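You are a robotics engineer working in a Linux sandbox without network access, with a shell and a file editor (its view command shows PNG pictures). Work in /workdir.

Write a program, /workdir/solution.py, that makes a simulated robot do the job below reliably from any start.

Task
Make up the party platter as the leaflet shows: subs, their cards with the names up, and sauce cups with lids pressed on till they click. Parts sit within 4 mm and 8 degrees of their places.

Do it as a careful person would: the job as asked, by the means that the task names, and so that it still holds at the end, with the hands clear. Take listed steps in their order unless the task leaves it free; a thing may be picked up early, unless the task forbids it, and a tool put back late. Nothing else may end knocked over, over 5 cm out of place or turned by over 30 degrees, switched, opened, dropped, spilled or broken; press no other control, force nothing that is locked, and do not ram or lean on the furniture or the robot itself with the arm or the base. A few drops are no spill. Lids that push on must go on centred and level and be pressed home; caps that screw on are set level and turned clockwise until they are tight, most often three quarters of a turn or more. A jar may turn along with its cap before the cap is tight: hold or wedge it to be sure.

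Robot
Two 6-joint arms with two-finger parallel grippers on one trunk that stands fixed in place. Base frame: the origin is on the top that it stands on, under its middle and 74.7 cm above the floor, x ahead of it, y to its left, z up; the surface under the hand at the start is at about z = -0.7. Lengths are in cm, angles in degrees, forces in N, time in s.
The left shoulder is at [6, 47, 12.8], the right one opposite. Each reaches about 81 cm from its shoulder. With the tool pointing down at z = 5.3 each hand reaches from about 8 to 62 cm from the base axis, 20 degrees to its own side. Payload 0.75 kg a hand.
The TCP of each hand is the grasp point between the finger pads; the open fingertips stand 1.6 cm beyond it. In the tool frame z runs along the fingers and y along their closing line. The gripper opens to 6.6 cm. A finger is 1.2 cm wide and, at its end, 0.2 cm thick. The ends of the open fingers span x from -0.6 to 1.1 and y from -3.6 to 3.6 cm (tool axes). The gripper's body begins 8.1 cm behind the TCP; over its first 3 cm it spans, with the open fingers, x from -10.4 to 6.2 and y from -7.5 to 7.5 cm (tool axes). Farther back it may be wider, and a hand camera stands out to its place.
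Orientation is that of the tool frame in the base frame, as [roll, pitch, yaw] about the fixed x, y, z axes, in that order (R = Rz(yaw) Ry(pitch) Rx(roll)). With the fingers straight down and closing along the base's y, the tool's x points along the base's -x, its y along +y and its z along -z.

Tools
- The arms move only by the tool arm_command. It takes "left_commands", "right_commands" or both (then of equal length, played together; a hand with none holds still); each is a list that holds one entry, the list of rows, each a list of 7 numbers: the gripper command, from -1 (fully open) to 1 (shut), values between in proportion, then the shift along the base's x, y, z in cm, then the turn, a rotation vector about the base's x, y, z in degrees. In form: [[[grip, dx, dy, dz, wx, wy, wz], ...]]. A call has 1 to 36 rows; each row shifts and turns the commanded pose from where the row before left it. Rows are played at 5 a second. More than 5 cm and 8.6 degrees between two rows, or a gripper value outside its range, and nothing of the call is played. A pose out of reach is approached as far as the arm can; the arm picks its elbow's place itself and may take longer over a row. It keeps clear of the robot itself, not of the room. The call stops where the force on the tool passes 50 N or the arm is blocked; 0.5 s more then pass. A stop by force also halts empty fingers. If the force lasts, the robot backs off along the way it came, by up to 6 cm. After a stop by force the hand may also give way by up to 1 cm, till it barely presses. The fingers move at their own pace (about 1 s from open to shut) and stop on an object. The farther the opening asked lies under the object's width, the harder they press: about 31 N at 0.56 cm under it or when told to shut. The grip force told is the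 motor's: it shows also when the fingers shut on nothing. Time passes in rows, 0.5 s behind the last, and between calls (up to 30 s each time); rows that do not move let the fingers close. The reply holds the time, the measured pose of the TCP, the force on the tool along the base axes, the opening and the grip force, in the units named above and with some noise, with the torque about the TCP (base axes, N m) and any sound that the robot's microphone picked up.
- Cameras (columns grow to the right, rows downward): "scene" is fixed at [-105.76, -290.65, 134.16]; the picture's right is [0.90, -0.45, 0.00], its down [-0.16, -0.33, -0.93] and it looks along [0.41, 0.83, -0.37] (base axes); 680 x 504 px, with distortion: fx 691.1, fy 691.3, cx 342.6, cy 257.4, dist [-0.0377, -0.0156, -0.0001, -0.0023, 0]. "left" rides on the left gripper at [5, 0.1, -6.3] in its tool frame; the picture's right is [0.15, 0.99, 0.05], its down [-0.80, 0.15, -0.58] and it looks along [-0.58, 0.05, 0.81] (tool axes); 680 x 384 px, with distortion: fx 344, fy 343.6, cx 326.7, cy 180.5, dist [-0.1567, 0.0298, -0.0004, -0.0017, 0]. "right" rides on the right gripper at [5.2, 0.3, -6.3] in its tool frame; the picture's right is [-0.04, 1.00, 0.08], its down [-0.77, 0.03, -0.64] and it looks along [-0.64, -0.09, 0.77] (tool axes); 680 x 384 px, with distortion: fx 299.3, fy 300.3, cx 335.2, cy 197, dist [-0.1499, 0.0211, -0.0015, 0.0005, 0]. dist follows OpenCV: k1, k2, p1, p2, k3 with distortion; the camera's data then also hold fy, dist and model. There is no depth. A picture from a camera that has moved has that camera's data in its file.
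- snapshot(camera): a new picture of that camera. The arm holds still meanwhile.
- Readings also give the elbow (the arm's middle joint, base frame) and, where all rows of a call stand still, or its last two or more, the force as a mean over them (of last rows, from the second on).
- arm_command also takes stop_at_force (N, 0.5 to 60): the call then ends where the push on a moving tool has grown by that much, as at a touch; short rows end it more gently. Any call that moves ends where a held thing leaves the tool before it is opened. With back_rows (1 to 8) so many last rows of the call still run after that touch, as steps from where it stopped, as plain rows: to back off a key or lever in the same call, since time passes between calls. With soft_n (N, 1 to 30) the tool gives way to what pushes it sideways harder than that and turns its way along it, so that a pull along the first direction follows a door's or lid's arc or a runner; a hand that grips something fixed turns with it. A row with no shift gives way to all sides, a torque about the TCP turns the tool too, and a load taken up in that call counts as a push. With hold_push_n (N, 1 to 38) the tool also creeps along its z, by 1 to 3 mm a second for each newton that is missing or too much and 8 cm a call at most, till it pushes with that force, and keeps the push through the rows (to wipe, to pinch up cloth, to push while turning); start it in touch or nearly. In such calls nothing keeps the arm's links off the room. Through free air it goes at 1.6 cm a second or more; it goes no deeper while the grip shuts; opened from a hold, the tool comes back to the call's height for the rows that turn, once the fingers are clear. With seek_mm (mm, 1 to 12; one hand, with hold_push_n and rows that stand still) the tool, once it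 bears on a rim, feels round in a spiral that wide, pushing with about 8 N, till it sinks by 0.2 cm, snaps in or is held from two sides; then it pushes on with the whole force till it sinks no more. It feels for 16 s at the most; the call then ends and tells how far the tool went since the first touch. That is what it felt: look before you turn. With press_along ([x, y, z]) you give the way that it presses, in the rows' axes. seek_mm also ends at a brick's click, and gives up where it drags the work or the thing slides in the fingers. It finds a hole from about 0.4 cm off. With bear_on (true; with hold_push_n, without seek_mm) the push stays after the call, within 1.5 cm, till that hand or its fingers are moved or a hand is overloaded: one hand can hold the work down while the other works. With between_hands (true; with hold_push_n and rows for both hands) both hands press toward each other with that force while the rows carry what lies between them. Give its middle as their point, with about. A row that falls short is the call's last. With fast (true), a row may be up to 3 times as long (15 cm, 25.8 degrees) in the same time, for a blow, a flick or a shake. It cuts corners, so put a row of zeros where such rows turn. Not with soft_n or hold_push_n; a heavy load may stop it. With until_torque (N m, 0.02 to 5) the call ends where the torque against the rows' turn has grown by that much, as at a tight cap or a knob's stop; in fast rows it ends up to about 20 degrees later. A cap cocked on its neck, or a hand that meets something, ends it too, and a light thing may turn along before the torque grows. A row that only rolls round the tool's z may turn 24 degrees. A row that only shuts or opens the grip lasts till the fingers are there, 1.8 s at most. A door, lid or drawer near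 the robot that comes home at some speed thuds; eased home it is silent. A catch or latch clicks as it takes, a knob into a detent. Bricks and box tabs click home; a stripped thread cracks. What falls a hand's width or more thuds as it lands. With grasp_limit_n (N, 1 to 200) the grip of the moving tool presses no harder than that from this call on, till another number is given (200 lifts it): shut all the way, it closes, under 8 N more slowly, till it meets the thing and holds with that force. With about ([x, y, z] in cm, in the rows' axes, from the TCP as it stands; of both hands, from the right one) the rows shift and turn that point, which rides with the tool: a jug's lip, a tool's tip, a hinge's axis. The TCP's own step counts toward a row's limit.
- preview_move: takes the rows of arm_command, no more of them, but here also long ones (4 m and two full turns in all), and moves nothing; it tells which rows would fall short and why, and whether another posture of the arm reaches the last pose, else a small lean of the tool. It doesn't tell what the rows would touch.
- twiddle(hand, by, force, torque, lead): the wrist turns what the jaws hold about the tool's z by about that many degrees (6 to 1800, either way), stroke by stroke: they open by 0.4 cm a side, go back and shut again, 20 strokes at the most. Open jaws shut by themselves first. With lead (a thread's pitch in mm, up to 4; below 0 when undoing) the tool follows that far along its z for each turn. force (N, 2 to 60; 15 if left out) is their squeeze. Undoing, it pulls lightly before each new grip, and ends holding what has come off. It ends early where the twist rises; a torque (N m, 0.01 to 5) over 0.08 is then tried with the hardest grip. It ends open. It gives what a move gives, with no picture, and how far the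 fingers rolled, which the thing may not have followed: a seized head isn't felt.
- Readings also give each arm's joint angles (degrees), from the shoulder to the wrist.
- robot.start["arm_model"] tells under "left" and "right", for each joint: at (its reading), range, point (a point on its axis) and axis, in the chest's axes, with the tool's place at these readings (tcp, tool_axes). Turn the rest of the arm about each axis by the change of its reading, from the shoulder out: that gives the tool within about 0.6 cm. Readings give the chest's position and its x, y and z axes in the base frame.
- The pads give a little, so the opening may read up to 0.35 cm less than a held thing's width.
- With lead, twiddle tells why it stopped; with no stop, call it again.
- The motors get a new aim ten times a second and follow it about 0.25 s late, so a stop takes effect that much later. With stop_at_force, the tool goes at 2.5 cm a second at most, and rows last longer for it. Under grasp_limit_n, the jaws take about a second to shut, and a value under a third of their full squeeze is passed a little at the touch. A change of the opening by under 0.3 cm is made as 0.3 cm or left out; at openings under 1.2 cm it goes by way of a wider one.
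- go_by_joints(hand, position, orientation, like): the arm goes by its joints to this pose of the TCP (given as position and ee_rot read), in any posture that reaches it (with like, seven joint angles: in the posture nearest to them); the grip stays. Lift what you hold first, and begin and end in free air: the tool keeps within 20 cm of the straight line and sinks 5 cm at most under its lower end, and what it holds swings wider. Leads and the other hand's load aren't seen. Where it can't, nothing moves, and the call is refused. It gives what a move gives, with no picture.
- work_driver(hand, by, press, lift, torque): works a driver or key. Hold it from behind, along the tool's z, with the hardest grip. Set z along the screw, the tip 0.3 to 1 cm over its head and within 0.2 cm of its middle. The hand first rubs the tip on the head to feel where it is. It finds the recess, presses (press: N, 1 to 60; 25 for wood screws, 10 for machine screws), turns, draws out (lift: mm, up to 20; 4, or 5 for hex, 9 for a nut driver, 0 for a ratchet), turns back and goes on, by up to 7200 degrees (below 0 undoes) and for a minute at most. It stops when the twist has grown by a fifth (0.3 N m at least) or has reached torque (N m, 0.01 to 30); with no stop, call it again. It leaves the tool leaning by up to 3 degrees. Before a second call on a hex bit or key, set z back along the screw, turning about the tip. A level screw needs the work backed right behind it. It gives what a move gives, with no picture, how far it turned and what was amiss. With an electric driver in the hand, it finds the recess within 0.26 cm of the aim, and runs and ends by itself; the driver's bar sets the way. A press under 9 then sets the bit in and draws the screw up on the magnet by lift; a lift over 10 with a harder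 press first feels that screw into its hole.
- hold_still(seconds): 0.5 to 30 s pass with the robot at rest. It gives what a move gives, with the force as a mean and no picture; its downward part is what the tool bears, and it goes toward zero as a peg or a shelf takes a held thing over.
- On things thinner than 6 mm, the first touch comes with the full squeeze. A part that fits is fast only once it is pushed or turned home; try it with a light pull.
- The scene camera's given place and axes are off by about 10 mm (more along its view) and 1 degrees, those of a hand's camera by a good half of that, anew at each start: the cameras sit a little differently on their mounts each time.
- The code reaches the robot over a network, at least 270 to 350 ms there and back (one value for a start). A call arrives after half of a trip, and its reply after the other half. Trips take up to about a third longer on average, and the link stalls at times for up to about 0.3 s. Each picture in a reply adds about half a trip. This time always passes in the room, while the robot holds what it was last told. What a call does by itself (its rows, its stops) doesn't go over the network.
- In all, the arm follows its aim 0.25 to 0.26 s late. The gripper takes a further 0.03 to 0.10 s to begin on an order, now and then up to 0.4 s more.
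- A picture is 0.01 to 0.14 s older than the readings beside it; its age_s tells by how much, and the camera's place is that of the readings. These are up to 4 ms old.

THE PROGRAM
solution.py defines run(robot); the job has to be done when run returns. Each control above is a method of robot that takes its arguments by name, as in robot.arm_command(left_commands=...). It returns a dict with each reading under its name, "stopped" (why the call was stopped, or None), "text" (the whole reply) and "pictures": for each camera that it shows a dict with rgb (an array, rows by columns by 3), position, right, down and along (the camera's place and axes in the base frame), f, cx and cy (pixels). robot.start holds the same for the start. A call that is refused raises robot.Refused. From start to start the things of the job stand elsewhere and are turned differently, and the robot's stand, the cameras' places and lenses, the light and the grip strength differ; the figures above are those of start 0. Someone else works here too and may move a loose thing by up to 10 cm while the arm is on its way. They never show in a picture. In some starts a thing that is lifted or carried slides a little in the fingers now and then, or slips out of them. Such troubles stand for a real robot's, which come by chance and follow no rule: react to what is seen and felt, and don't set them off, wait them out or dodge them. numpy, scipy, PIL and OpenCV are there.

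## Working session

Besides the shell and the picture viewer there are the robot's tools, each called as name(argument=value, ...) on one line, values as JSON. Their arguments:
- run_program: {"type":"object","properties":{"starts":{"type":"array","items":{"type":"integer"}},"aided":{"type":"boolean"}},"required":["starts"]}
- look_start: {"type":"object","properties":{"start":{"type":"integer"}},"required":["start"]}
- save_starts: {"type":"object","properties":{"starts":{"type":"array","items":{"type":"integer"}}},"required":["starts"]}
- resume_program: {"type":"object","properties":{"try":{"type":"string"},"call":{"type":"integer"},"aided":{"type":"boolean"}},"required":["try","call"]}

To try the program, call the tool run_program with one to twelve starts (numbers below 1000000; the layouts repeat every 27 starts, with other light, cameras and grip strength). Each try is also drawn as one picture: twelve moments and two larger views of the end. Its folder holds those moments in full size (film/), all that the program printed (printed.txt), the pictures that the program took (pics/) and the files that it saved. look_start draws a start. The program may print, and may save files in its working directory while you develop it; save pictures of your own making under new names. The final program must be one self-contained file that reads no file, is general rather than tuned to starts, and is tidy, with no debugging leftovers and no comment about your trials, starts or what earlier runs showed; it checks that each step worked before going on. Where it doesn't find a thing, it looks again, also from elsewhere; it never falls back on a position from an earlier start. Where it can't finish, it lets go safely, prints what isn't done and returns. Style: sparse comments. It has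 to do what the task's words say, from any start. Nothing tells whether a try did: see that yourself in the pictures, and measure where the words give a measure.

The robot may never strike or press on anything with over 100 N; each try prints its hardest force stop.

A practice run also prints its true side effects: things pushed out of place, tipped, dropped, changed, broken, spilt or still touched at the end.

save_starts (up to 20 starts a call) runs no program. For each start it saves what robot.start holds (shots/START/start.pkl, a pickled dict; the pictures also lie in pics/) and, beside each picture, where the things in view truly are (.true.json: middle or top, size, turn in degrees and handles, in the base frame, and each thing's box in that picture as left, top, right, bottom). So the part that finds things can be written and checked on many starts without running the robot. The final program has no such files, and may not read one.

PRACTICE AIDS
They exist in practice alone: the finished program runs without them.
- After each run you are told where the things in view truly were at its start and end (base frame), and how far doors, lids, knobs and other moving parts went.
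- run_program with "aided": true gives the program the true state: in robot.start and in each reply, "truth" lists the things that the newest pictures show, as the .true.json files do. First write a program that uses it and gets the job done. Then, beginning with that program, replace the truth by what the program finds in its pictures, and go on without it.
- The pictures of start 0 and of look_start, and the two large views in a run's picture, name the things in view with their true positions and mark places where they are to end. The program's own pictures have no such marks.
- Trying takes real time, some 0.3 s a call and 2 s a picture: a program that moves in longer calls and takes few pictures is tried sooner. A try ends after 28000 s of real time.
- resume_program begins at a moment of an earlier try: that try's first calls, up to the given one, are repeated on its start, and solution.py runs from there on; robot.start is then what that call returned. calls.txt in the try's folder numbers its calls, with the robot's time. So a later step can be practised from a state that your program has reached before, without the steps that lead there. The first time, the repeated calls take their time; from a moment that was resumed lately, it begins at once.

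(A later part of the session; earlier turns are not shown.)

run_program(starts=[252,253,254,255,256,257,258,259,260,261,262,263])

```text
start 252: the program ran to its end; ended at 1505 s after 707 calls; force stops 0; side effects: none; picture: runs/060_start252/film.png
truly, at the start (base frame, cm): party platter middle [38.1, -11.1, 0.7], turned -86.0 degrees; ham sub middle [18.0, -3.2, 2.2], turned 103.0 degrees; ham sub middle [46.7, 16.8, 3.4], turned -44.0 degrees; ham card middle [43.2, -33.4, 3.9], turned 91.0 degrees; turkey sub middle [48.3, 31.2, 2.9], turned 158.0 degrees; turkey sub middle [30.5, 18.4, 3.4], turned -14.0 degrees; turkey card middle [47.7, -33.3, 3.9], turned 91.0 degrees; veggie sub middle [14.2, 23.0, 2.2], turned 133.0 degrees; veggie sub middle [19.9, 37.7, 3.1], turned -24.0 degrees; veggie card middle [52.2, -33.2, 3.9], turned 91.0 degrees; marinara sauce cup middle [28.0, -31.0, 1.5], turned 158.0 degrees; garlic sauce cup middle [16.4, -14.4, 1.5], turned 14.0 degrees; pesto sauce cup middle [23.1, -59.3, 1.5], turned -53.0 degrees; honey mustard sauce cup middle [17.1, -23.2, 1.5], turned 72.0 degrees; sauce lid middle [20.2, -42.7, 0.3], turned 73.0 degrees; sauce lid middle [31.2, -59.5, 0.3], turned 40.0 degrees
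truly, at the end (base frame, cm): party platter middle [38.1, -11.2, 0.7], turned -87.0 degrees; ham sub middle [43.3, -1.0, 2.6], turned -87.0 degrees; ham sub middle [36.4, -1.5, 2.6], turned -86.0 degrees; ham card middle [47.8, -0.7, 3.9], turned -87.0 degrees; turkey sub middle [43.9, -10.8, 2.6], turned 93.0 degrees; turkey sub middle [36.7, -11.1, 2.6], turned 93.0 degrees; turkey card middle [48.9, -10.5, 3.9], turned -87.0 degrees; veggie sub middle [37.5, -21.0, 2.6], turned 93.0 degrees; veggie sub middle [44.5, -20.6, 2.6], turned -87.0 degrees; veggie card middle [49.5, -20.3, 3.9], turned 93.0 degrees; marinara sauce cup middle [28.8, -0.7, 1.9], turned 131.0 degrees; garlic sauce cup middle [29.4, -8.0, 1.9], turned -19.0 degrees; pesto sauce cup middle [29.9, -15.5, 1.9], turned 26.0 degrees; honey mustard sauce cup middle [30.4, -22.8, 1.9], turned 60.0 degrees; sauce lid middle [30.4, -22.8, 3.5], turned -178.0 degrees; sauce lid middle [29.4, -8.0, 3.5], turned 133.0 degrees
The platter is made up.

start 253: the program ran to its end; ended at 1611 s after 759 calls; force stops 0; side effects: none; picture: runs/060_start253/film.png
truly, at the start (base frame, cm): party platter middle [38.8, 0.0, 0.6], turned -84.0 degrees; ham sub middle [17.4, 26.7, 2.2], turned 16.0 degrees; ham sub middle [16.6, 17.0, 2.2], turned -52.0 degrees; ham card middle [48.6, -29.4, 4.0], turned 98.0 degrees; turkey sub middle [52.9, 40.3, 3.3], turned 130.0 degrees; turkey sub middle [39.1, 50.4, 2.7], turned -175.0 degrees; turkey card middle [53.2, -28.7, 4.0], turned -82.0 degrees; veggie sub middle [47.9, 26.0, 3.3], turned -102.0 degrees; veggie sub middle [22.7, 41.6, 2.7], turned 105.0 degrees; veggie card middle [57.8, -28.0, 4.0], turned -82.0 degrees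; marinara sauce cup middle [25.4, -44.5, 1.5], turned -154.0 degrees; garlic sauce cup middle [16.4, 3.6, 1.5], turned 113.0 degrees; pesto sauce cup middle [50.9, -48.6, 1.5], turned 102.0 degrees; honey mustard sauce cup middle [12.6, -11.4, 1.5], turned -173.0 degrees; sauce lid middle [14.3, -20.3, 0.2], turned 98.0 degrees; sauce lid middle [32.1, -58.0, 0.2], turned 115.0 degrees
truly, at the end (base frame, cm): party platter middle [38.7, -0.1, 0.6], turned -84.0 degrees; ham sub middle [43.7, 10.7, 2.6], turned -84.0 degrees; ham sub middle [36.2, 9.9, 2.6], turned -84.0 degrees; ham card middle [48.5, 11.1, 4.0], turned 96.0 degrees; turkey sub middle [44.8, 0.4, 2.6], turned -84.0 degrees; turkey sub middle [37.5, -0.1, 2.6], turned 97.0 degrees; turkey card middle [49.6, 1.2, 4.0], turned -84.0 degrees; veggie sub middle [38.6, -10.2, 2.6], turned 96.0 degrees; veggie sub middle [45.5, -9.5, 2.6], turned -84.0 degrees; veggie card middle [50.5, -9.1, 4.0], turned -84.0 degrees; marinara sauce cup middle [28.9, 10.4, 1.9], turned 55.0 degrees; garlic sauce cup middle [29.6, 2.7, 1.9], turned 158.0 degrees; pesto sauce cup middle [30.4, -4.9, 1.9], turned 152.0 degrees; honey mustard sauce cup middle [31.3, -12.3, 1.9], turned 155.0 degrees; sauce lid middle [28.9, 10.4, 3.5], turned -46.0 degrees; sauce lid middle [30.4, -4.9, 3.5], turned -163.0 degrees
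Trying again: stopped in row 8 (left hand): the held thing left the tool; the commanded pose is now the measured one
Trying again: stopped in row 5 (left hand): the held thing left the tool; the commanded pose is now the measured one
The platter is made up.

start 254: the program ran to its end; ended at 1461 s after 690 calls; force stops 0; side effects: none; picture: runs/060_start254/film.png
truly, at the start (base frame, cm): party platter middle [39.0, -8.7, 0.8], turned -88.0 degrees; ham sub middle [13.7, 10.3, 2.9], turned -137.0 degrees; ham sub middle [29.6, 14.2, 3.4], turned 126.0 degrees; ham card middle [42.6, -33.3, 3.9], turned 94.0 degrees; turkey sub middle [30.6, 26.3, 3.4], turned -71.0 degrees; turkey sub middle [56.9, 26.7, 2.4], turned -80.0 degrees; turkey card middle [51.0, -32.7, 3.9], turned 94.0 degrees; veggie sub middle [37.5, 17.2, 3.4], turned 141.0 degrees; veggie sub middle [11.8, 22.0, 2.7], turned -45.0 degrees; veggie card middle [46.8, -33.0, 3.9], turned 94.0 degrees; marinara sauce cup middle [26.6, -44.4, 1.6], turned -146.0 degrees; garlic sauce cup middle [43.7, -55.7, 1.6], turned 12.0 degrees; pesto sauce cup middle [18.0, -5.8, 1.6], turned -123.0 degrees; honey mustard sauce cup middle [26.0, -31.0, 1.6], turned -100.0 degrees; sauce lid middle [34.4, -27.3, 0.4], turned 36.0 degrees; sauce lid middle [32.6, -57.6, 0.4], turned -41.0 degrees
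truly, at the end (base frame, cm): party platter middle [38.9, -8.7, 0.8], turned -88.0 degrees; ham sub middle [44.1, 0.7, 2.6], turned -88.0 degrees; ham sub middle [37.5, 0.5, 2.6], turned 91.0 degrees; ham card middle [48.4, 0.6, 3.9], turned -88.0 degrees; turkey sub middle [37.9, -8.9, 2.6], turned 92.0 degrees; turkey sub middle [44.4, -8.6, 2.6], turned 92.0 degrees; turkey card middle [48.9, -8.5, 3.9], turned -88.0 degrees; veggie sub middle [38.1, -18.1, 2.6], turned 92.0 degrees; veggie sub middle [44.7, -17.8, 2.6], turned 92.0 degrees; veggie card middle [49.4, -17.6, 3.9], turned 92.0 degrees; marinara sauce cup middle [30.6, 1.3, 2.0], turned -128.0 degrees; garlic sauce cup middle [30.8, -5.7, 2.0], turned 70.0 degrees; pesto sauce cup middle [31.2, -12.4, 2.0], turned -159.0 degrees; honey mustard sauce cup middle [31.3, -19.4, 2.0], turned -107.0 degrees; sauce lid middle [31.3, -19.4, 3.5], turned 15.0 degrees; sauce lid middle [30.8, -5.7, 3.5], turned 35.0 degrees
Trying again: the sauce lid wasn't gripped
The platter is made up.

start 255: the program ran to its end; ended at 4173 s after 1703 calls; force stops 0; side effects: none; picture: runs/060_start255/film.png
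truly, at the start (base frame, cm): party platter middle [37.2, 4.8, 0.0], turned -88.0 degrees; ham sub middle [28.9, 36.7, 2.9], turned 84.0 degrees; ham sub middle [43.8, 36.4, 2.9], turned -76.0 degrees; ham card middle [44.3, -20.0, 3.5], turned 84.0 degrees; turkey sub middle [34.6, 28.3, 2.9], turned 77.0 degrees; turkey sub middle [53.2, 38.9, 2.2], turned 63.0 degrees; turkey card middle [49.0, -20.4, 3.5], turned 84.0 degrees; veggie sub middle [25.2, 26.8, 2.9], turned 37.0 degrees; veggie sub middle [14.8, 28.4, 1.7], turned -38.0 degrees; veggie card middle [39.6, -19.5, 3.5], turned 84.0 degrees; marinara sauce cup middle [29.3, -25.5, 0.9], turned -132.0 degrees; garlic sauce cup middle [29.0, -45.5, 0.9], turned -79.0 degrees; pesto sauce cup middle [13.2, -0.8, 0.9], turned -169.0 degrees; honey mustard sauce cup middle [15.9, -13.5, 0.9], turned 70.0 degrees; sauce lid middle [21.9, -37.5, -0.4], turned -86.0 degrees; sauce lid middle [34.7, -32.1, -0.4], turned -89.0 degrees
truly, at the end (base frame, cm): party platter middle [37.2, 4.9, 0.0], turned -88.0 degrees; ham sub middle [43.0, 15.3, 2.1], turned 92.0 degrees; ham sub middle [35.7, 15.0, 2.1], turned -88.0 degrees; ham card middle [47.7, 15.5, 3.5], turned 92.0 degrees; turkey sub middle [43.2, 5.1, 2.1], turned -88.0 degrees; turkey sub middle [35.9, 4.8, 2.1], turned -88.0 degrees; turkey card middle [48.6, 5.2, 3.5], turned 92.0 degrees; veggie sub middle [43.7, -5.3, 2.1], turned 92.0 degrees; veggie sub middle [36.2, -5.5, 2.1], turned 92.0 degrees; veggie card middle [7.8, -13.6, 3.0], turned 85.0 degrees; marinara sauce cup middle [28.1, 16.0, 1.3], turned 58.0 degrees; garlic sauce cup middle [28.1, 8.2, 1.3], turned -33.0 degrees; pesto sauce cup middle [28.2, 0.7, 1.3], turned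 -130.0 degrees; honey mustard sauce cup middle [28.7, -7.1, 1.3], turned 34.0 degrees; sauce lid middle [28.7, -7.1, 3.0], turned -15.0 degrees; sauce lid middle [28.2, 0.7, 3.0], turned -57.0 degrees
Trying again: the veggie card can't be lined up with its place
Trying again: the veggie card can't be lined up with its place
Trying again: the veggie card can't be lined up with its place
Trying again: the veggie card can't be lined up with its place
Trying again: the veggie card can't be lined up with its place
Trying again: the veggie card can't be lined up with its place
Trying again: the veggie card can't be lined up with its place
Trying again: the veggie card can't be lined up with its place
Trying again: the veggie card can't be lined up with its place
Trying again: the veggie card can't be lined up with its place
Trying again: the veggie card can't be lined up with its place
Trying again: the veggie card can't be lined up with its place
Stopping: the veggie card couldn't be put in place
Not done: veggie card

start 256: the program ran to its end; ended at 1421 s after 700 calls; force stops 0; side effects: none; picture: runs/060_start256/film.png
truly, at the start (base frame, cm): party platter middle [38.6, 0.7, 0.3], turned -96.0 degrees; ham sub middle [19.3, 28.3, 1.9], turned 158.0 degrees; ham sub middle [57.5, 36.5, 1.9], turned -118.0 degrees; ham card middle [38.5, -26.0, 3.7], turned -119.0 degrees; turkey sub middle [29.0, 43.0, 3.2], turned 105.0 degrees; turkey sub middle [34.0, 26.8, 3.2], turned -91.0 degrees; turkey card middle [46.6, -30.5, 3.7], turned 61.0 degrees; veggie sub middle [58.4, 27.4, 1.9], turned -10.0 degrees; veggie sub middle [42.2, 38.2, 3.2], turned 31.0 degrees; veggie card middle [42.5, -28.2, 3.7], turned -119.0 degrees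; marinara sauce cup middle [27.4, -35.4, 1.2], turned 38.0 degrees; garlic sauce cup middle [13.5, -12.0, 1.2], turned 147.0 degrees; honey mustard sauce cup middle [10.9, 1.1, 1.2], turned -113.0 degrees; sauce lid middle [28.1, -20.9, -0.1], turned 92.0 degrees; sauce lid middle [40.2, -45.1, -0.1], turned 52.0 degrees; sauce lid middle [25.6, -50.8, -0.1], turned -71.0 degrees
truly, at the end (base frame, cm): party platter middle [38.8, 0.6, 0.3], turned -96.0 degrees; ham sub middle [45.7, 10.1, 2.3], turned 85.0 degrees; ham sub middle [38.5, 10.8, 2.3], turned 85.0 degrees; ham card middle [50.9, 9.6, 3.7], turned -96.0 degrees; turkey sub middle [37.6, 0.8, 2.3], turned 85.0 degrees; turkey sub middle [44.6, 0.1, 2.3], turned 84.0 degrees; turkey card middle [49.7, -0.4, 3.7], turned -96.0 degrees; veggie sub middle [43.7, -10.0, 2.3], turned -96.0 degrees; veggie sub middle [36.8, -9.3, 2.3], turned 84.0 degrees; veggie card middle [48.7, -10.5, 3.7], turned 84.0 degrees; marinara sauce cup middle [31.2, 12.9, 1.6], turned -132.0 degrees; garlic sauce cup middle [30.3, 5.2, 1.6], turned 104.0 degrees; pesto sauce cup middle [29.7, -2.5, 1.6], turned -20.0 degrees; honey mustard sauce cup middle [29.0, -9.9, 1.6], turned -125.0 degrees; sauce lid middle [29.7, -2.5, 3.2], turned 95.0 degrees; sauce lid middle [30.3, 5.2, 3.2], turned 107.0 degrees
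Trying again: the veggie sub doesn't sit right
The platter is made up.

start 257: the program ran to its end; ended at 1529 s after 716 calls; force stops 0; side effects: none; picture: runs/060_start257/film.png
truly, at the start (base frame, cm): party platter middle [39.6, 10.6, 0.4], turned -97.0 degrees; ham sub middle [33.0, 39.5, 3.4], turned -95.0 degrees; ham sub middle [42.6, 47.5, 3.4], turned -95.0 degrees; ham card middle [39.8, -15.4, 4.0], turned -111.0 degrees; turkey sub middle [30.6, 53.4, 3.4], turned -54.0 degrees; turkey sub middle [53.2, 41.1, 3.4], turned 1.0 degrees; turkey card middle [44.3, -17.1, 4.0], turned -111.0 degrees; veggie sub middle [53.5, 31.9, 3.4], turned 81.0 degrees; veggie sub middle [20.0, 33.3, 2.1], turned -158.0 degrees; veggie card middle [48.8, -18.8, 4.0], turned 69.0 degrees; marinara sauce cup middle [1.7, -20.0, 1.3], turned 162.0 degrees; garlic sauce cup middle [25.3, -13.1, 1.3], turned -174.0 degrees; pesto sauce cup middle [14.0, -8.7, 1.3], turned 98.0 degrees; honey mustard sauce cup middle [32.0, -28.4, 1.3], turned 77.0 degrees; sauce lid middle [15.9, -35.3, 0.0], turned -99.0 degrees; sauce lid middle [46.3, -41.7, 0.0], turned 37.0 degrees
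truly, at the end (base frame, cm): party platter middle [39.6, 10.6, 0.4], turned -97.0 degrees; ham sub middle [47.1, 20.3, 2.5], turned -97.0 degrees; ham sub middle [39.6, 21.3, 2.5], turned 83.0 degrees; ham card middle [52.1, 19.8, 4.0], turned -97.0 degrees; turkey sub middle [38.3, 10.7, 2.5], turned -97.0 degrees; turkey sub middle [45.8, 9.7, 2.5], turned -97.0 degrees; turkey card middle [50.6, 9.3, 4.0], turned -97.0 degrees; veggie sub middle [37.1, 0.2, 2.5], turned 84.0 degrees; veggie sub middle [44.8, -0.8, 2.5], turned -97.0 degrees; veggie card middle [49.7, -1.3, 4.0], turned 83.0 degrees; marinara sauce cup middle [32.0, 23.5, 1.8], turned -24.0 degrees; garlic sauce cup middle [30.8, 15.5, 1.8], turned 75.0 degrees; pesto sauce cup middle [30.1, 7.8, 1.8], turned 129.0 degrees; honey mustard sauce cup middle [29.1, -0.2, 1.8], turned 85.0 degrees; sauce lid middle [30.8, 15.5, 3.5], turned 74.0 degrees; sauce lid middle [32.0, 23.5, 3.5], turned 151.0 degrees
Trying again: the veggie sub doesn't sit right
Trying again: the turkey card doesn't sit right
The platter is made up.

start 258: the program ran to its end; ended at 1471 s after 730 calls; force stops 0; side effects: none; picture: runs/060_start258/film.png
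truly, at the start (base frame, cm): party platter middle [37.0, 12.2, 0.5], turned -92.0 degrees; ham sub middle [36.1, 53.1, 3.3], turned -170.0 degrees; ham sub middle [20.4, 34.2, 2.9], turned 159.0 degrees; ham card middle [55.5, -14.5, 3.8], turned 96.0 degrees; turkey sub middle [17.7, 15.3, 2.1], turned -144.0 degrees; turkey sub middle [25.0, 52.6, 3.3], turned -112.0 degrees; turkey card middle [51.0, -15.0, 3.8], turned 96.0 degrees; veggie sub middle [55.8, 42.7, 2.7], turned -22.0 degrees; veggie sub middle [30.4, 38.0, 3.3], turned -71.0 degrees; veggie card middle [46.5, -15.5, 3.8], turned 96.0 degrees; marinara sauce cup middle [33.6, -22.2, 1.4], turned 52.0 degrees; garlic sauce cup middle [31.7, -15.8, 1.4], turned -71.0 degrees; pesto sauce cup middle [10.3, 1.0, 1.4], turned -43.0 degrees; honey mustard sauce cup middle [21.1, -14.5, 1.4], turned 53.0 degrees; sauce lid middle [63.3, -17.6, 0.2], turned 26.0 degrees; sauce lid middle [44.2, -33.5, 0.2], turned -134.0 degrees
truly, at the end (base frame, cm): party platter middle [36.9, 12.0, 0.5], turned -92.0 degrees; ham sub middle [35.9, 22.0, 2.5], turned 88.0 degrees; ham sub middle [43.0, 21.8, 2.5], turned 88.0 degrees; ham card middle [47.8, 21.6, 3.8], turned 88.0 degrees; turkey sub middle [42.7, 11.9, 2.5], turned -92.0 degrees; turkey sub middle [35.6, 12.2, 2.5], turned -92.0 degrees; turkey card middle [47.2, 11.6, 3.8], turned 88.0 degrees; veggie sub middle [35.5, 2.2, 2.5], turned 88.0 degrees; veggie sub middle [42.3, 2.1, 2.5], turned -92.0 degrees; veggie card middle [46.9, 1.8, 3.8], turned 88.0 degrees; marinara sauce cup middle [28.6, 23.5, 1.8], turned 109.0 degrees; garlic sauce cup middle [28.4, 15.8, 1.8], turned 115.0 degrees; pesto sauce cup middle [28.3, 8.6, 1.8], turned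 -44.0 degrees; honey mustard sauce cup middle [28.2, 1.1, 1.8], turned 125.0 degrees; sauce lid middle [28.4, 15.8, 3.4], turned -143.0 degrees; sauce lid middle [28.2, 1.1, 3.4], turned -170.0 degrees
Trying again: the veggie sub doesn't sit right
The platter is made up.

start 259: the program ran to its end; ended at 1433 s after 696 calls; force stops 0; side effects: none; picture: runs/060_start259/film.png
truly, at the start (base frame, cm): party platter middle [31.2, -19.5, 0.4], turned -175.0 degrees; ham sub middle [13.3, 7.2, 2.0], turned -101.0 degrees; ham sub middle [18.5, 25.6, 3.2], turned -117.0 degrees; ham card middle [50.4, -34.5, 3.6], turned 109.0 degrees; turkey sub middle [28.0, 21.2, 3.2], turned 23.0 degrees; turkey sub middle [34.1, 29.4, 3.2], turned -129.0 degrees; turkey card middle [42.2, -37.4, 3.6], turned 109.0 degrees; veggie sub middle [39.8, 12.3, 3.2], turned -97.0 degrees; veggie sub middle [31.0, 9.2, 3.2], turned -160.0 degrees; veggie card middle [46.3, -36.0, 3.6], turned 109.0 degrees; marinara sauce cup middle [37.1, -55.3, 1.3], turned -98.0 degrees; garlic sauce cup middle [44.5, -59.8, 1.3], turned 75.0 degrees; pesto sauce cup middle [30.6, -37.9, 1.3], turned 17.0 degrees; honey mustard sauce cup middle [47.7, -49.6, 1.3], turned -54.0 degrees; sauce lid middle [32.8, -63.3, 0.1], turned 78.0 degrees; sauce lid middle [59.0, -64.0, 0.1], turned -71.0 degrees
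truly, at the end (base frame, cm): party platter middle [31.8, -19.4, 0.4], turned -174.0 degrees; ham sub middle [41.0, -17.3, 2.4], turned -174.0 degrees; ham sub middle [41.6, -24.1, 2.4], turned -175.0 degrees; ham card middle [42.2, -28.8, 3.6], turned -174.0 degrees; turkey sub middle [32.3, -24.9, 2.4], turned -175.0 degrees; turkey sub middle [31.6, -18.3, 2.4], turned 6.0 degrees; turkey card middle [32.7, -29.4, 3.6], turned -174.0 degrees; veggie sub middle [22.9, -26.0, 2.4], turned -175.0 degrees; veggie sub middle [22.3, -19.1, 2.4], turned 6.0 degrees; veggie card middle [23.3, -30.5, 3.6], turned -175.0 degrees; marinara sauce cup middle [41.6, -10.3, 1.7], turned -10.0 degrees; garlic sauce cup middle [34.6, -11.0, 1.7], turned 147.0 degrees; pesto sauce cup middle [27.5, -11.6, 1.7], turned 68.0 degrees; honey mustard sauce cup middle [20.2, -12.5, 1.7], turned 12.0 degrees; sauce lid middle [41.6, -10.3, 3.2], turned 158.0 degrees; sauce lid middle [34.6, -11.0, 3.2], turned 9.0 degrees
Trying again: the veggie card doesn't sit right
The platter is made up.

start 260: the program ran to its end; ended at 1393 s after 676 calls; force stops 0; side effects: none; picture: runs/060_start260/film.png
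truly, at the start (base frame, cm): party platter middle [37.7, -2.7, 0.3], turned -107.0 degrees; ham sub middle [15.3, 23.1, 1.7], turned 159.0 degrees; ham sub middle [21.6, 35.1, 2.9], turned 168.0 degrees; ham card middle [52.0, -28.9, 3.3], turned 111.0 degrees; turkey sub middle [32.7, 44.9, 2.9], turned -17.0 degrees; turkey sub middle [45.1, 28.4, 2.9], turned 168.0 degrees; turkey card middle [44.2, -31.9, 3.3], turned -69.0 degrees; veggie sub middle [58.5, 35.7, 1.7], turned -96.0 degrees; veggie sub middle [19.3, 10.4, 1.7], turned 144.0 degrees; veggie card middle [48.1, -30.4, 3.3], turned -69.0 degrees; marinara sauce cup middle [13.8, -15.4, 1.1], turned 115.0 degrees; garlic sauce cup middle [22.6, -44.0, 1.1], turned 165.0 degrees; pesto sauce cup middle [42.5, -40.9, 1.1], turned -120.0 degrees; honey mustard sauce cup middle [34.9, -41.6, 1.1], turned 74.0 degrees; sauce lid middle [30.2, -34.9, -0.1], turned 159.0 degrees; sauce lid middle [19.2, -25.5, -0.1], turned 93.0 degrees
truly, at the end (base frame, cm): party platter middle [37.6, -2.8, 0.3], turned -107.0 degrees; ham sub middle [39.3, 6.2, 2.1], turned 73.0 degrees; ham sub middle [45.3, 4.3, 2.1], turned -107.0 degrees; ham card middle [49.4, 3.2, 3.3], turned 73.0 degrees; turkey sub middle [42.7, -4.3, 2.1], turned 73.0 degrees; turkey sub middle [36.6, -2.3, 2.1], turned 74.0 degrees; turkey card middle [47.2, -5.6, 3.3], turned -107.0 degrees; veggie sub middle [40.3, -12.9, 2.1], turned -107.0 degrees; veggie sub middle [33.9, -11.1, 2.1], turned -107.0 degrees; veggie card middle [44.1, -14.4, 3.3], turned 73.0 degrees; marinara sauce cup middle [33.1, 9.3, 1.4], turned 15.0 degrees; garlic sauce cup middle [31.2, 2.8, 1.4], turned 82.0 degrees; pesto sauce cup middle [29.2, -3.8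, 1.4], turned -114.0 degrees; honey mustard sauce cup middle [27.0, -10.3, 1.4], turned -167.0 degrees; sauce lid middle [29.2, -3.8, 2.9], turned 179.0 degrees; sauce lid middle [31.2, 2.8, 2.9], turned 60.0 degrees
The platter is made up.

start 261: the program ran to its end; ended at 1645 s after 806 calls; force stops 0; side effects: none; picture: runs/060_start261/film.png
truly, at the start (base frame, cm): party platter middle [38.7, 16.0, 0.7], turned -90.0 degrees; ham sub middle [23.6, 42.0, 3.2], turned 173.0 degrees; ham sub middle [40.2, 41.9, 3.7], turned 120.0 degrees; ham card middle [42.5, -10.2, 4.2], turned -101.0 degrees; turkey sub middle [44.0, 53.4, 3.7], turned 35.0 degrees; turkey sub middle [54.3, 52.8, 3.2], turned 174.0 degrees; turkey card middle [47.2, -11.2, 4.2], turned 79.0 degrees; veggie sub middle [54.3, 41.9, 2.8], turned -92.0 degrees; veggie sub middle [20.9, 51.8, 2.4], turned 118.0 degrees; veggie card middle [52.0, -12.1, 4.2], turned -101.0 degrees; marinara sauce cup middle [42.4, -20.1, 1.6], turned 41.0 degrees; pesto sauce cup middle [32.9, -6.4, 1.6], turned 13.0 degrees; honey mustard sauce cup middle [9.2, -21.1, 1.6], turned -180.0 degrees; sauce lid middle [20.2, -28.9, 0.3], turned -122.0 degrees; sauce lid middle [12.5, -9.0, 0.3], turned -10.0 degrees; sauce lid middle [45.3, -31.0, 0.3], turned -107.0 degrees
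truly, at the end (base frame, cm): party platter middle [38.6, 16.1, 0.7], turned -90.0 degrees; ham sub middle [44.9, 26.7, 2.8], turned 90.0 degrees; ham sub middle [37.5, 26.6, 2.8], turned 90.0 degrees; ham card middle [49.7, 26.6, 4.2], turned -90.0 degrees; turkey sub middle [44.8, 16.3, 2.8], turned -90.0 degrees; turkey sub middle [37.4, 16.2, 2.8], turned 90.0 degrees; turkey card middle [49.9, 16.1, 4.2], turned 90.0 degrees; veggie sub middle [44.8, 5.6, 2.8], turned -90.0 degrees; veggie sub middle [37.3, 5.6, 2.8], turned 90.0 degrees; veggie card middle [50.0, 5.6, 4.2], turned -90.0 degrees; pesto sauce cup middle [29.4, 12.2, 2.1], turned 27.0 degrees; honey mustard sauce cup middle [29.4, 4.2, 2.1], turned 142.0 degrees; sauce lid middle [29.4, 20.2, 3.8], turned 68.0 degrees; sauce lid middle [29.4, 12.2, 3.8], turned 133.0 degrees; sauce lid middle [29.4, 4.2, 3.8], turned 77.0 degrees; sub board middle [39.0, 46.6, 0.4], turned -92.0 degrees
Trying again: stopped in row 7 (left hand): the held thing left the tool; the commanded pose is now the measured one
The platter is made up.

start 262: the program ran to its end; ended at 1638 s after 802 calls; force stops 0; side effects: none; picture: runs/060_start262/film.png
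truly, at the start (base frame, cm): party platter middle [41.1, 6.1, 0.6], turned -93.0 degrees; ham sub middle [18.7, 22.5, 2.1], turned -45.0 degrees; ham sub middle [42.3, 52.5, 2.1], turned 174.0 degrees; ham card middle [49.1, -20.0, 3.7], turned -84.0 degrees; turkey sub middle [37.5, 39.9, 3.2], turned 172.0 degrees; turkey sub middle [20.4, 41.6, 2.1], turned -124.0 degrees; turkey card middle [44.8, -20.5, 3.7], turned -84.0 degrees; veggie sub middle [49.1, 32.5, 3.2], turned -57.0 degrees; veggie sub middle [31.7, 28.8, 3.2], turned -162.0 degrees; veggie card middle [40.6, -21.0, 3.7], turned 96.0 degrees; garlic sauce cup middle [26.7, -35.5, 1.4], turned 83.0 degrees; pesto sauce cup middle [3.9, -29.6, 1.4], turned 37.0 degrees; honey mustard sauce cup middle [55.7, -28.8, 1.4], turned 102.0 degrees; sauce lid middle [16.1, 4.1, 0.2], turned 56.0 degrees; sauce lid middle [33.0, -13.3, 0.2], turned -158.0 degrees; sauce lid middle [38.3, -31.1, 0.2], turned 78.0 degrees
truly, at the end (base frame, cm): party platter middle [41.5, 6.0, 0.6], turned -93.0 degrees; ham sub middle [40.8, 15.4, 2.5], turned -94.0 degrees; ham sub middle [47.5, 15.0, 2.5], turned 87.0 degrees; ham card middle [52.3, 14.7, 3.7], turned -93.0 degrees; turkey sub middle [46.9, 5.7, 2.5], turned -94.0 degrees; turkey sub middle [40.3, 6.3, 2.5], turned 87.0 degrees; turkey card middle [51.3, 5.5, 3.7], turned -93.0 degrees; veggie sub middle [39.7, -3.1, 2.5], turned -93.0 degrees; veggie sub middle [46.5, -3.6, 2.5], turned -94.0 degrees; veggie card middle [51.0, -3.8, 3.7], turned -93.0 degrees; marinara sauce cup middle [34.2, 16.9, 1.8], turned -97.0 degrees; garlic sauce cup middle [33.6, 9.8, 1.8], turned -108.0 degrees; pesto sauce cup middle [33.5, 3.0, 1.8], turned 114.0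 degrees; sauce lid middle [34.2, 16.9, 3.3], turned 91.0 degrees; sauce lid middle [33.5, 3.0, 3.3], turned -154.0 degrees; sauce lid middle [33.6, 9.8, 3.3], turned -97.0 degrees
Trying again: out of reach
Trying again: the turkey card wasn't between the fingers
Trying again: the marinara cup doesn't sit right
The platter is made up.

start 263: the program ran to its end; ended at 1464 s after 724 calls; force stops 0; side effects: none; picture: runs/060_start263/film.png
truly, at the start (base frame, cm): party platter middle [32.9, -8.2, 0.2], turned -88.0 degrees; ham sub middle [44.1, 20.3, 3.0], turned -176.0 degrees; ham sub middle [29.3, 42.0, 1.8], turned -167.0 degrees; ham card middle [45.5, -30.4, 3.5], turned 98.0 degrees; turkey sub middle [18.8, 15.8, 3.0], turned 54.0 degrees; turkey sub middle [46.2, 37.3, 2.6], turned 165.0 degrees; turkey card middle [49.9, -29.8, 3.5], turned 98.0 degrees; veggie sub middle [28.5, 21.7, 3.0], turned 82.0 degrees; veggie sub middle [17.2, 26.0, 3.0], turned -15.0 degrees; veggie card middle [41.1, -31.1, 3.5], turned 98.0 degrees; marinara sauce cup middle [43.2, -39.8, 1.0], turned -69.0 degrees; garlic sauce cup middle [27.9, -30.4, 1.0], turned -80.0 degrees; pesto sauce cup middle [49.4, -41.9, 1.0], turned 174.0 degrees; sauce lid middle [34.2, -43.2, -0.2], turned -128.0 degrees; sauce lid middle [51.4, -57.1, -0.2], turned 130.0 degrees; sauce lid middle [37.9, -59.0, -0.2], turned 119.0 degrees
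truly, at the end (base frame, cm): party platter middle [32.9, -8.2, 0.2], turned -88.0 degrees; ham sub middle [31.5, 1.2, 2.2], turned 92.0 degrees; ham sub middle [38.2, 1.8, 2.2], turned 92.0 degrees; ham card middle [42.9, 1.8, 3.5], turned -88.0 degrees; turkey sub middle [38.5, -8.1, 2.2], turned -88.0 degrees; turkey sub middle [31.8, -8.1, 2.2], turned 92.0 degrees; turkey card middle [43.6, -7.8, 3.5], turned 92.0 degrees; veggie sub middle [39.1, -17.6, 2.2], turned 92.0 degrees; veggie sub middle [32.1, -17.8, 2.2], turned -88.0 degrees; veggie card middle [43.8, -17.5, 3.5], turned 92.0 degrees; marinara sauce cup middle [24.0, 2.5, 1.4], turned -5.0 degrees; garlic sauce cup middle [24.4, -4.9, 1.4], turned -63.0 degrees; pesto sauce cup middle [24.7, -12.2, 1.4], turned -139.0 degrees; honey mustard sauce cup middle [25.1, -19.5, 1.4], turned -104.0 degrees; sauce lid middle [24.4, -4.9, 3.0], turned -80.0 degrees; sauce lid middle [24.0, 2.5, 3.0], turned -160.0 degrees
Trying again: the ham sub doesn't sit right
The platter is made up.
```

View /workdir/runs/060_start255/film.png

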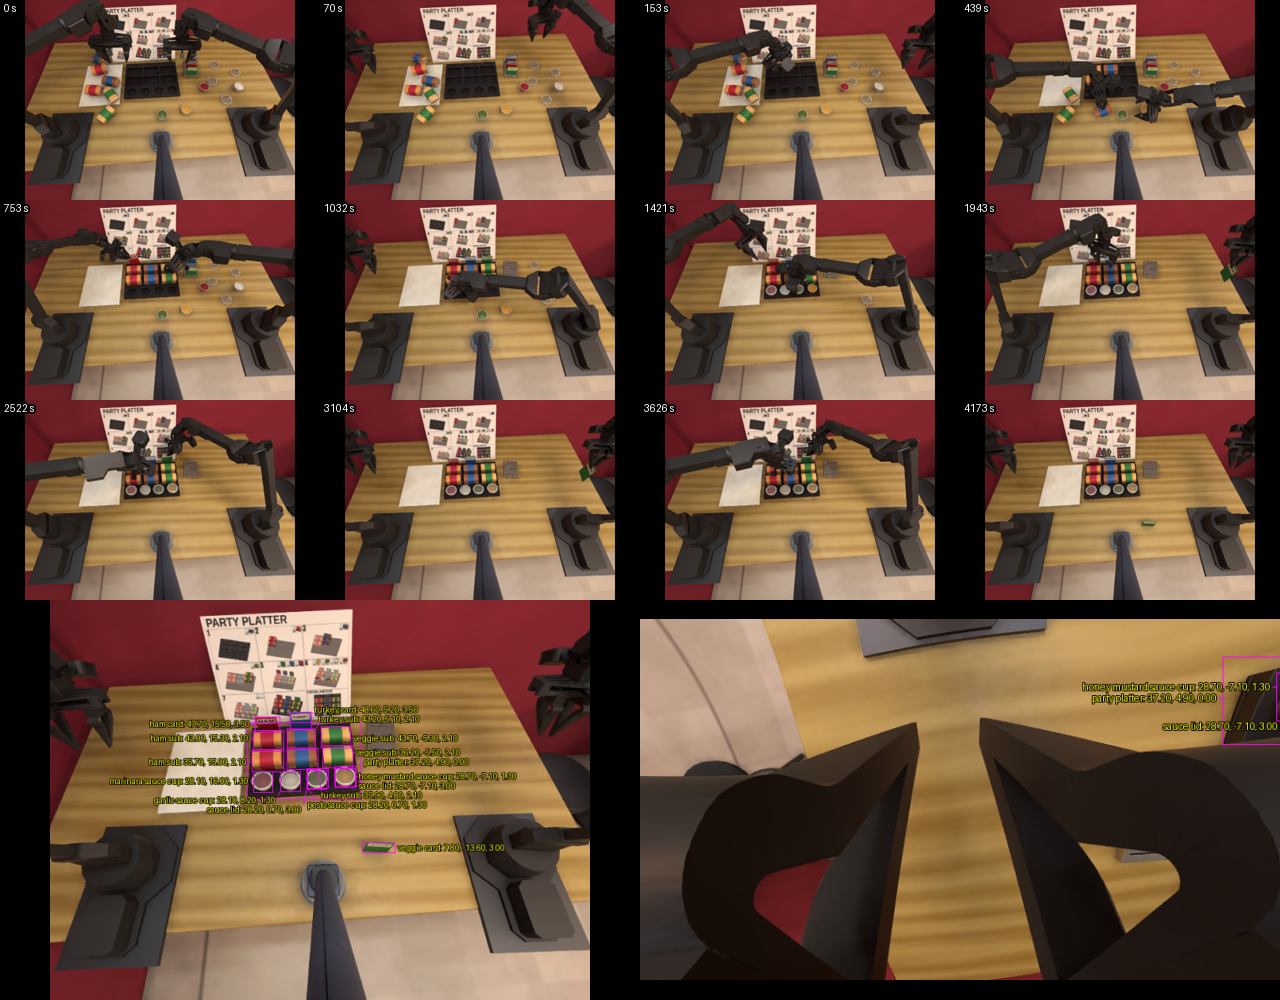

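```bash
cd /workdir && ls runs/060_start255 runs/060_start255/pics | head -30; ls runs/060_start255/pics | wc -l; sed -n 660,800p runs/060_start255/calls.txt | cut -c1-150
```

```text
runs/060_start255:
calls.txt
film
film.png
pics
printed.txt
solution.py

runs/060_start255/pics:
000_left.json
000_left.png
000_right.json
000_right.png
000_scene.json
000_scene.png
003_left.json
003_left.png
006_left.json
006_left.png
008_left.json
008_left.png
012_right.json
012_right.png
014_right.json
014_right.png
016_right.json
016_right.png
019_left.json
019_left.png
021_left.json
830
660 1361.3 s arm_command
661 1362.8 s arm_command
662 1365.0 s arm_command
663 1370.4 s arm_command
664 1376.2 s arm_command
665 1376.6 s snapshot
666 1381.8 s arm_command
667 1382.1 s snapshot
668 1383.6 s arm_command
669 1385.1 s arm_command
670 1386.7 s arm_command
671 1388.2 s arm_command
672 1390.3 s arm_command
673 1392.6 s arm_command
674 1393.8 s arm_command
675 1395.7 s arm_command
676 1400.8 s arm_command
677 1402.3 s arm_command
678 1408.2 s arm_command
679 1408.6 s snapshot
680 1409.1 s snapshot
681 1412.0 s arm_command
682 1413.4 s arm_command
683 1414.9 s arm_command
684 1416.4 s arm_command
685 1417.8 s arm_command
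686 1419.3 s arm_command
687 1421.0 s arm_command
688 1422.7 s arm_command
689 1424.8 s arm_command
690 1426.4 s arm_command
691 1427.6 s arm_command
692 1430.0 s arm_command
693 1431.3 s arm_command
694 1432.8 s arm_command
695 1434.2 s arm_command
696 1435.7 s arm_command
697 1437.3 s arm_command
698 1439.0 s arm_command
699 1440.6 s arm_command
700 1442.1 s arm_command
701 1443.5 s arm_command
702 1445.0 s arm_command
703 1446.5 s arm_command
704 1448.8 s arm_command
705 1454.5 s arm_command
706 1458.7 s arm_command
707 1459.1 s snapshot
708 1464.2 s arm_command
709 1464.6 s snapshot
710 1466.3 s arm_command
711 1467.8 s arm_command
712 1469.7 s arm_command
713 1476.2 s arm_command
714 1477.5 s arm_command
715 1479.8 s arm_command
716 1484.9 s arm_command
717 1490.8 s arm_command
718 1491.2 s snapshot
719 1491.8 s snapshot
720 1494.3 s arm_command
721 1495.8 s arm_command
722 1497.3 s arm_command
723 1498.8 s arm_command
724 1500.5 s arm_command
725 1501.9 s arm_command
726 1503.2 s arm_command
727 1504.9 s arm_command
728 1506.0 s arm_command
729 1508.5 s arm_command
730 1509.8 s arm_command
731 1511.5 s arm_command
732 1512.9 s arm_command
733 1514.6 s arm_command
734 1516.0 s arm_command
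735 1517.5 s arm_command
736 1519.0 s arm_command
737 1520.5 s arm_command
738 1522.6 s arm_command
739 1527.6 s arm_command
740 1530.5 s arm_command
741 1530.9 s snapshot
742 1536.3 s arm_command
743 1541.9 s arm_command
744 1542.3 s snapshot
745 1546.0 s arm_command
746 1546.4 s snapshot
747 1551.7 s arm_command
748 1556.5 s arm_command
749 1556.9 s snapshot
750 1562.1 s arm_command
751 1567.2 s arm_command
752 1567.6 s snapshot
753 1569.9 s arm_command
754 1570.2 s snapshot
755 1575.9 s arm_command
756 1576.3 s snapshot
757 1584.9 s arm_command
758 1587.4 s arm_command
759 1587.8 s snapshot
760 1589.3 s arm_command
761 1590.8 s arm_command
762 1592.2 s arm_command
763 1593.8 s arm_command
764 1596.3 s arm_command
765 1598.4 s arm_command
766 1599.6 s arm_command
767 1601.5 s arm_command
768 1602.8 s arm_command
769 1607.5 s arm_command
770 1607.8 s snapshot
771 1608.4 s snapshot
772 1610.3 s arm_command
773 1611.8 s arm_command
774 1613.2 s arm_command
775 1615.7 s arm_command
776 1617.0 s arm_command
777 1618.4 s arm_command
778 1619.9 s arm_command
779 1622.4 s arm_command
780 1623.7 s arm_command
781 1625.2 s arm_command
782 1626.6 s arm_command
783 1629.1 s arm_command
784 1630.4 s arm_command
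785 1631.9 s arm_command
786 1633.4 s arm_command
787 1635.9 s arm_command
788 1637.4 s arm_command
789 1638.9 s arm_command
790 1640.4 s arm_command
791 1642.9 s arm_command
792 1644.2 s arm_command
793 1645.6 s arm_command
794 1647.2 s arm_command
795 1649.7 s arm_command
796 1650.9 s arm_command
797 1652.4 s arm_command
798 1653.9 s arm_command
799 1656.4 s arm_command
800 1658.3 s arm_command
```

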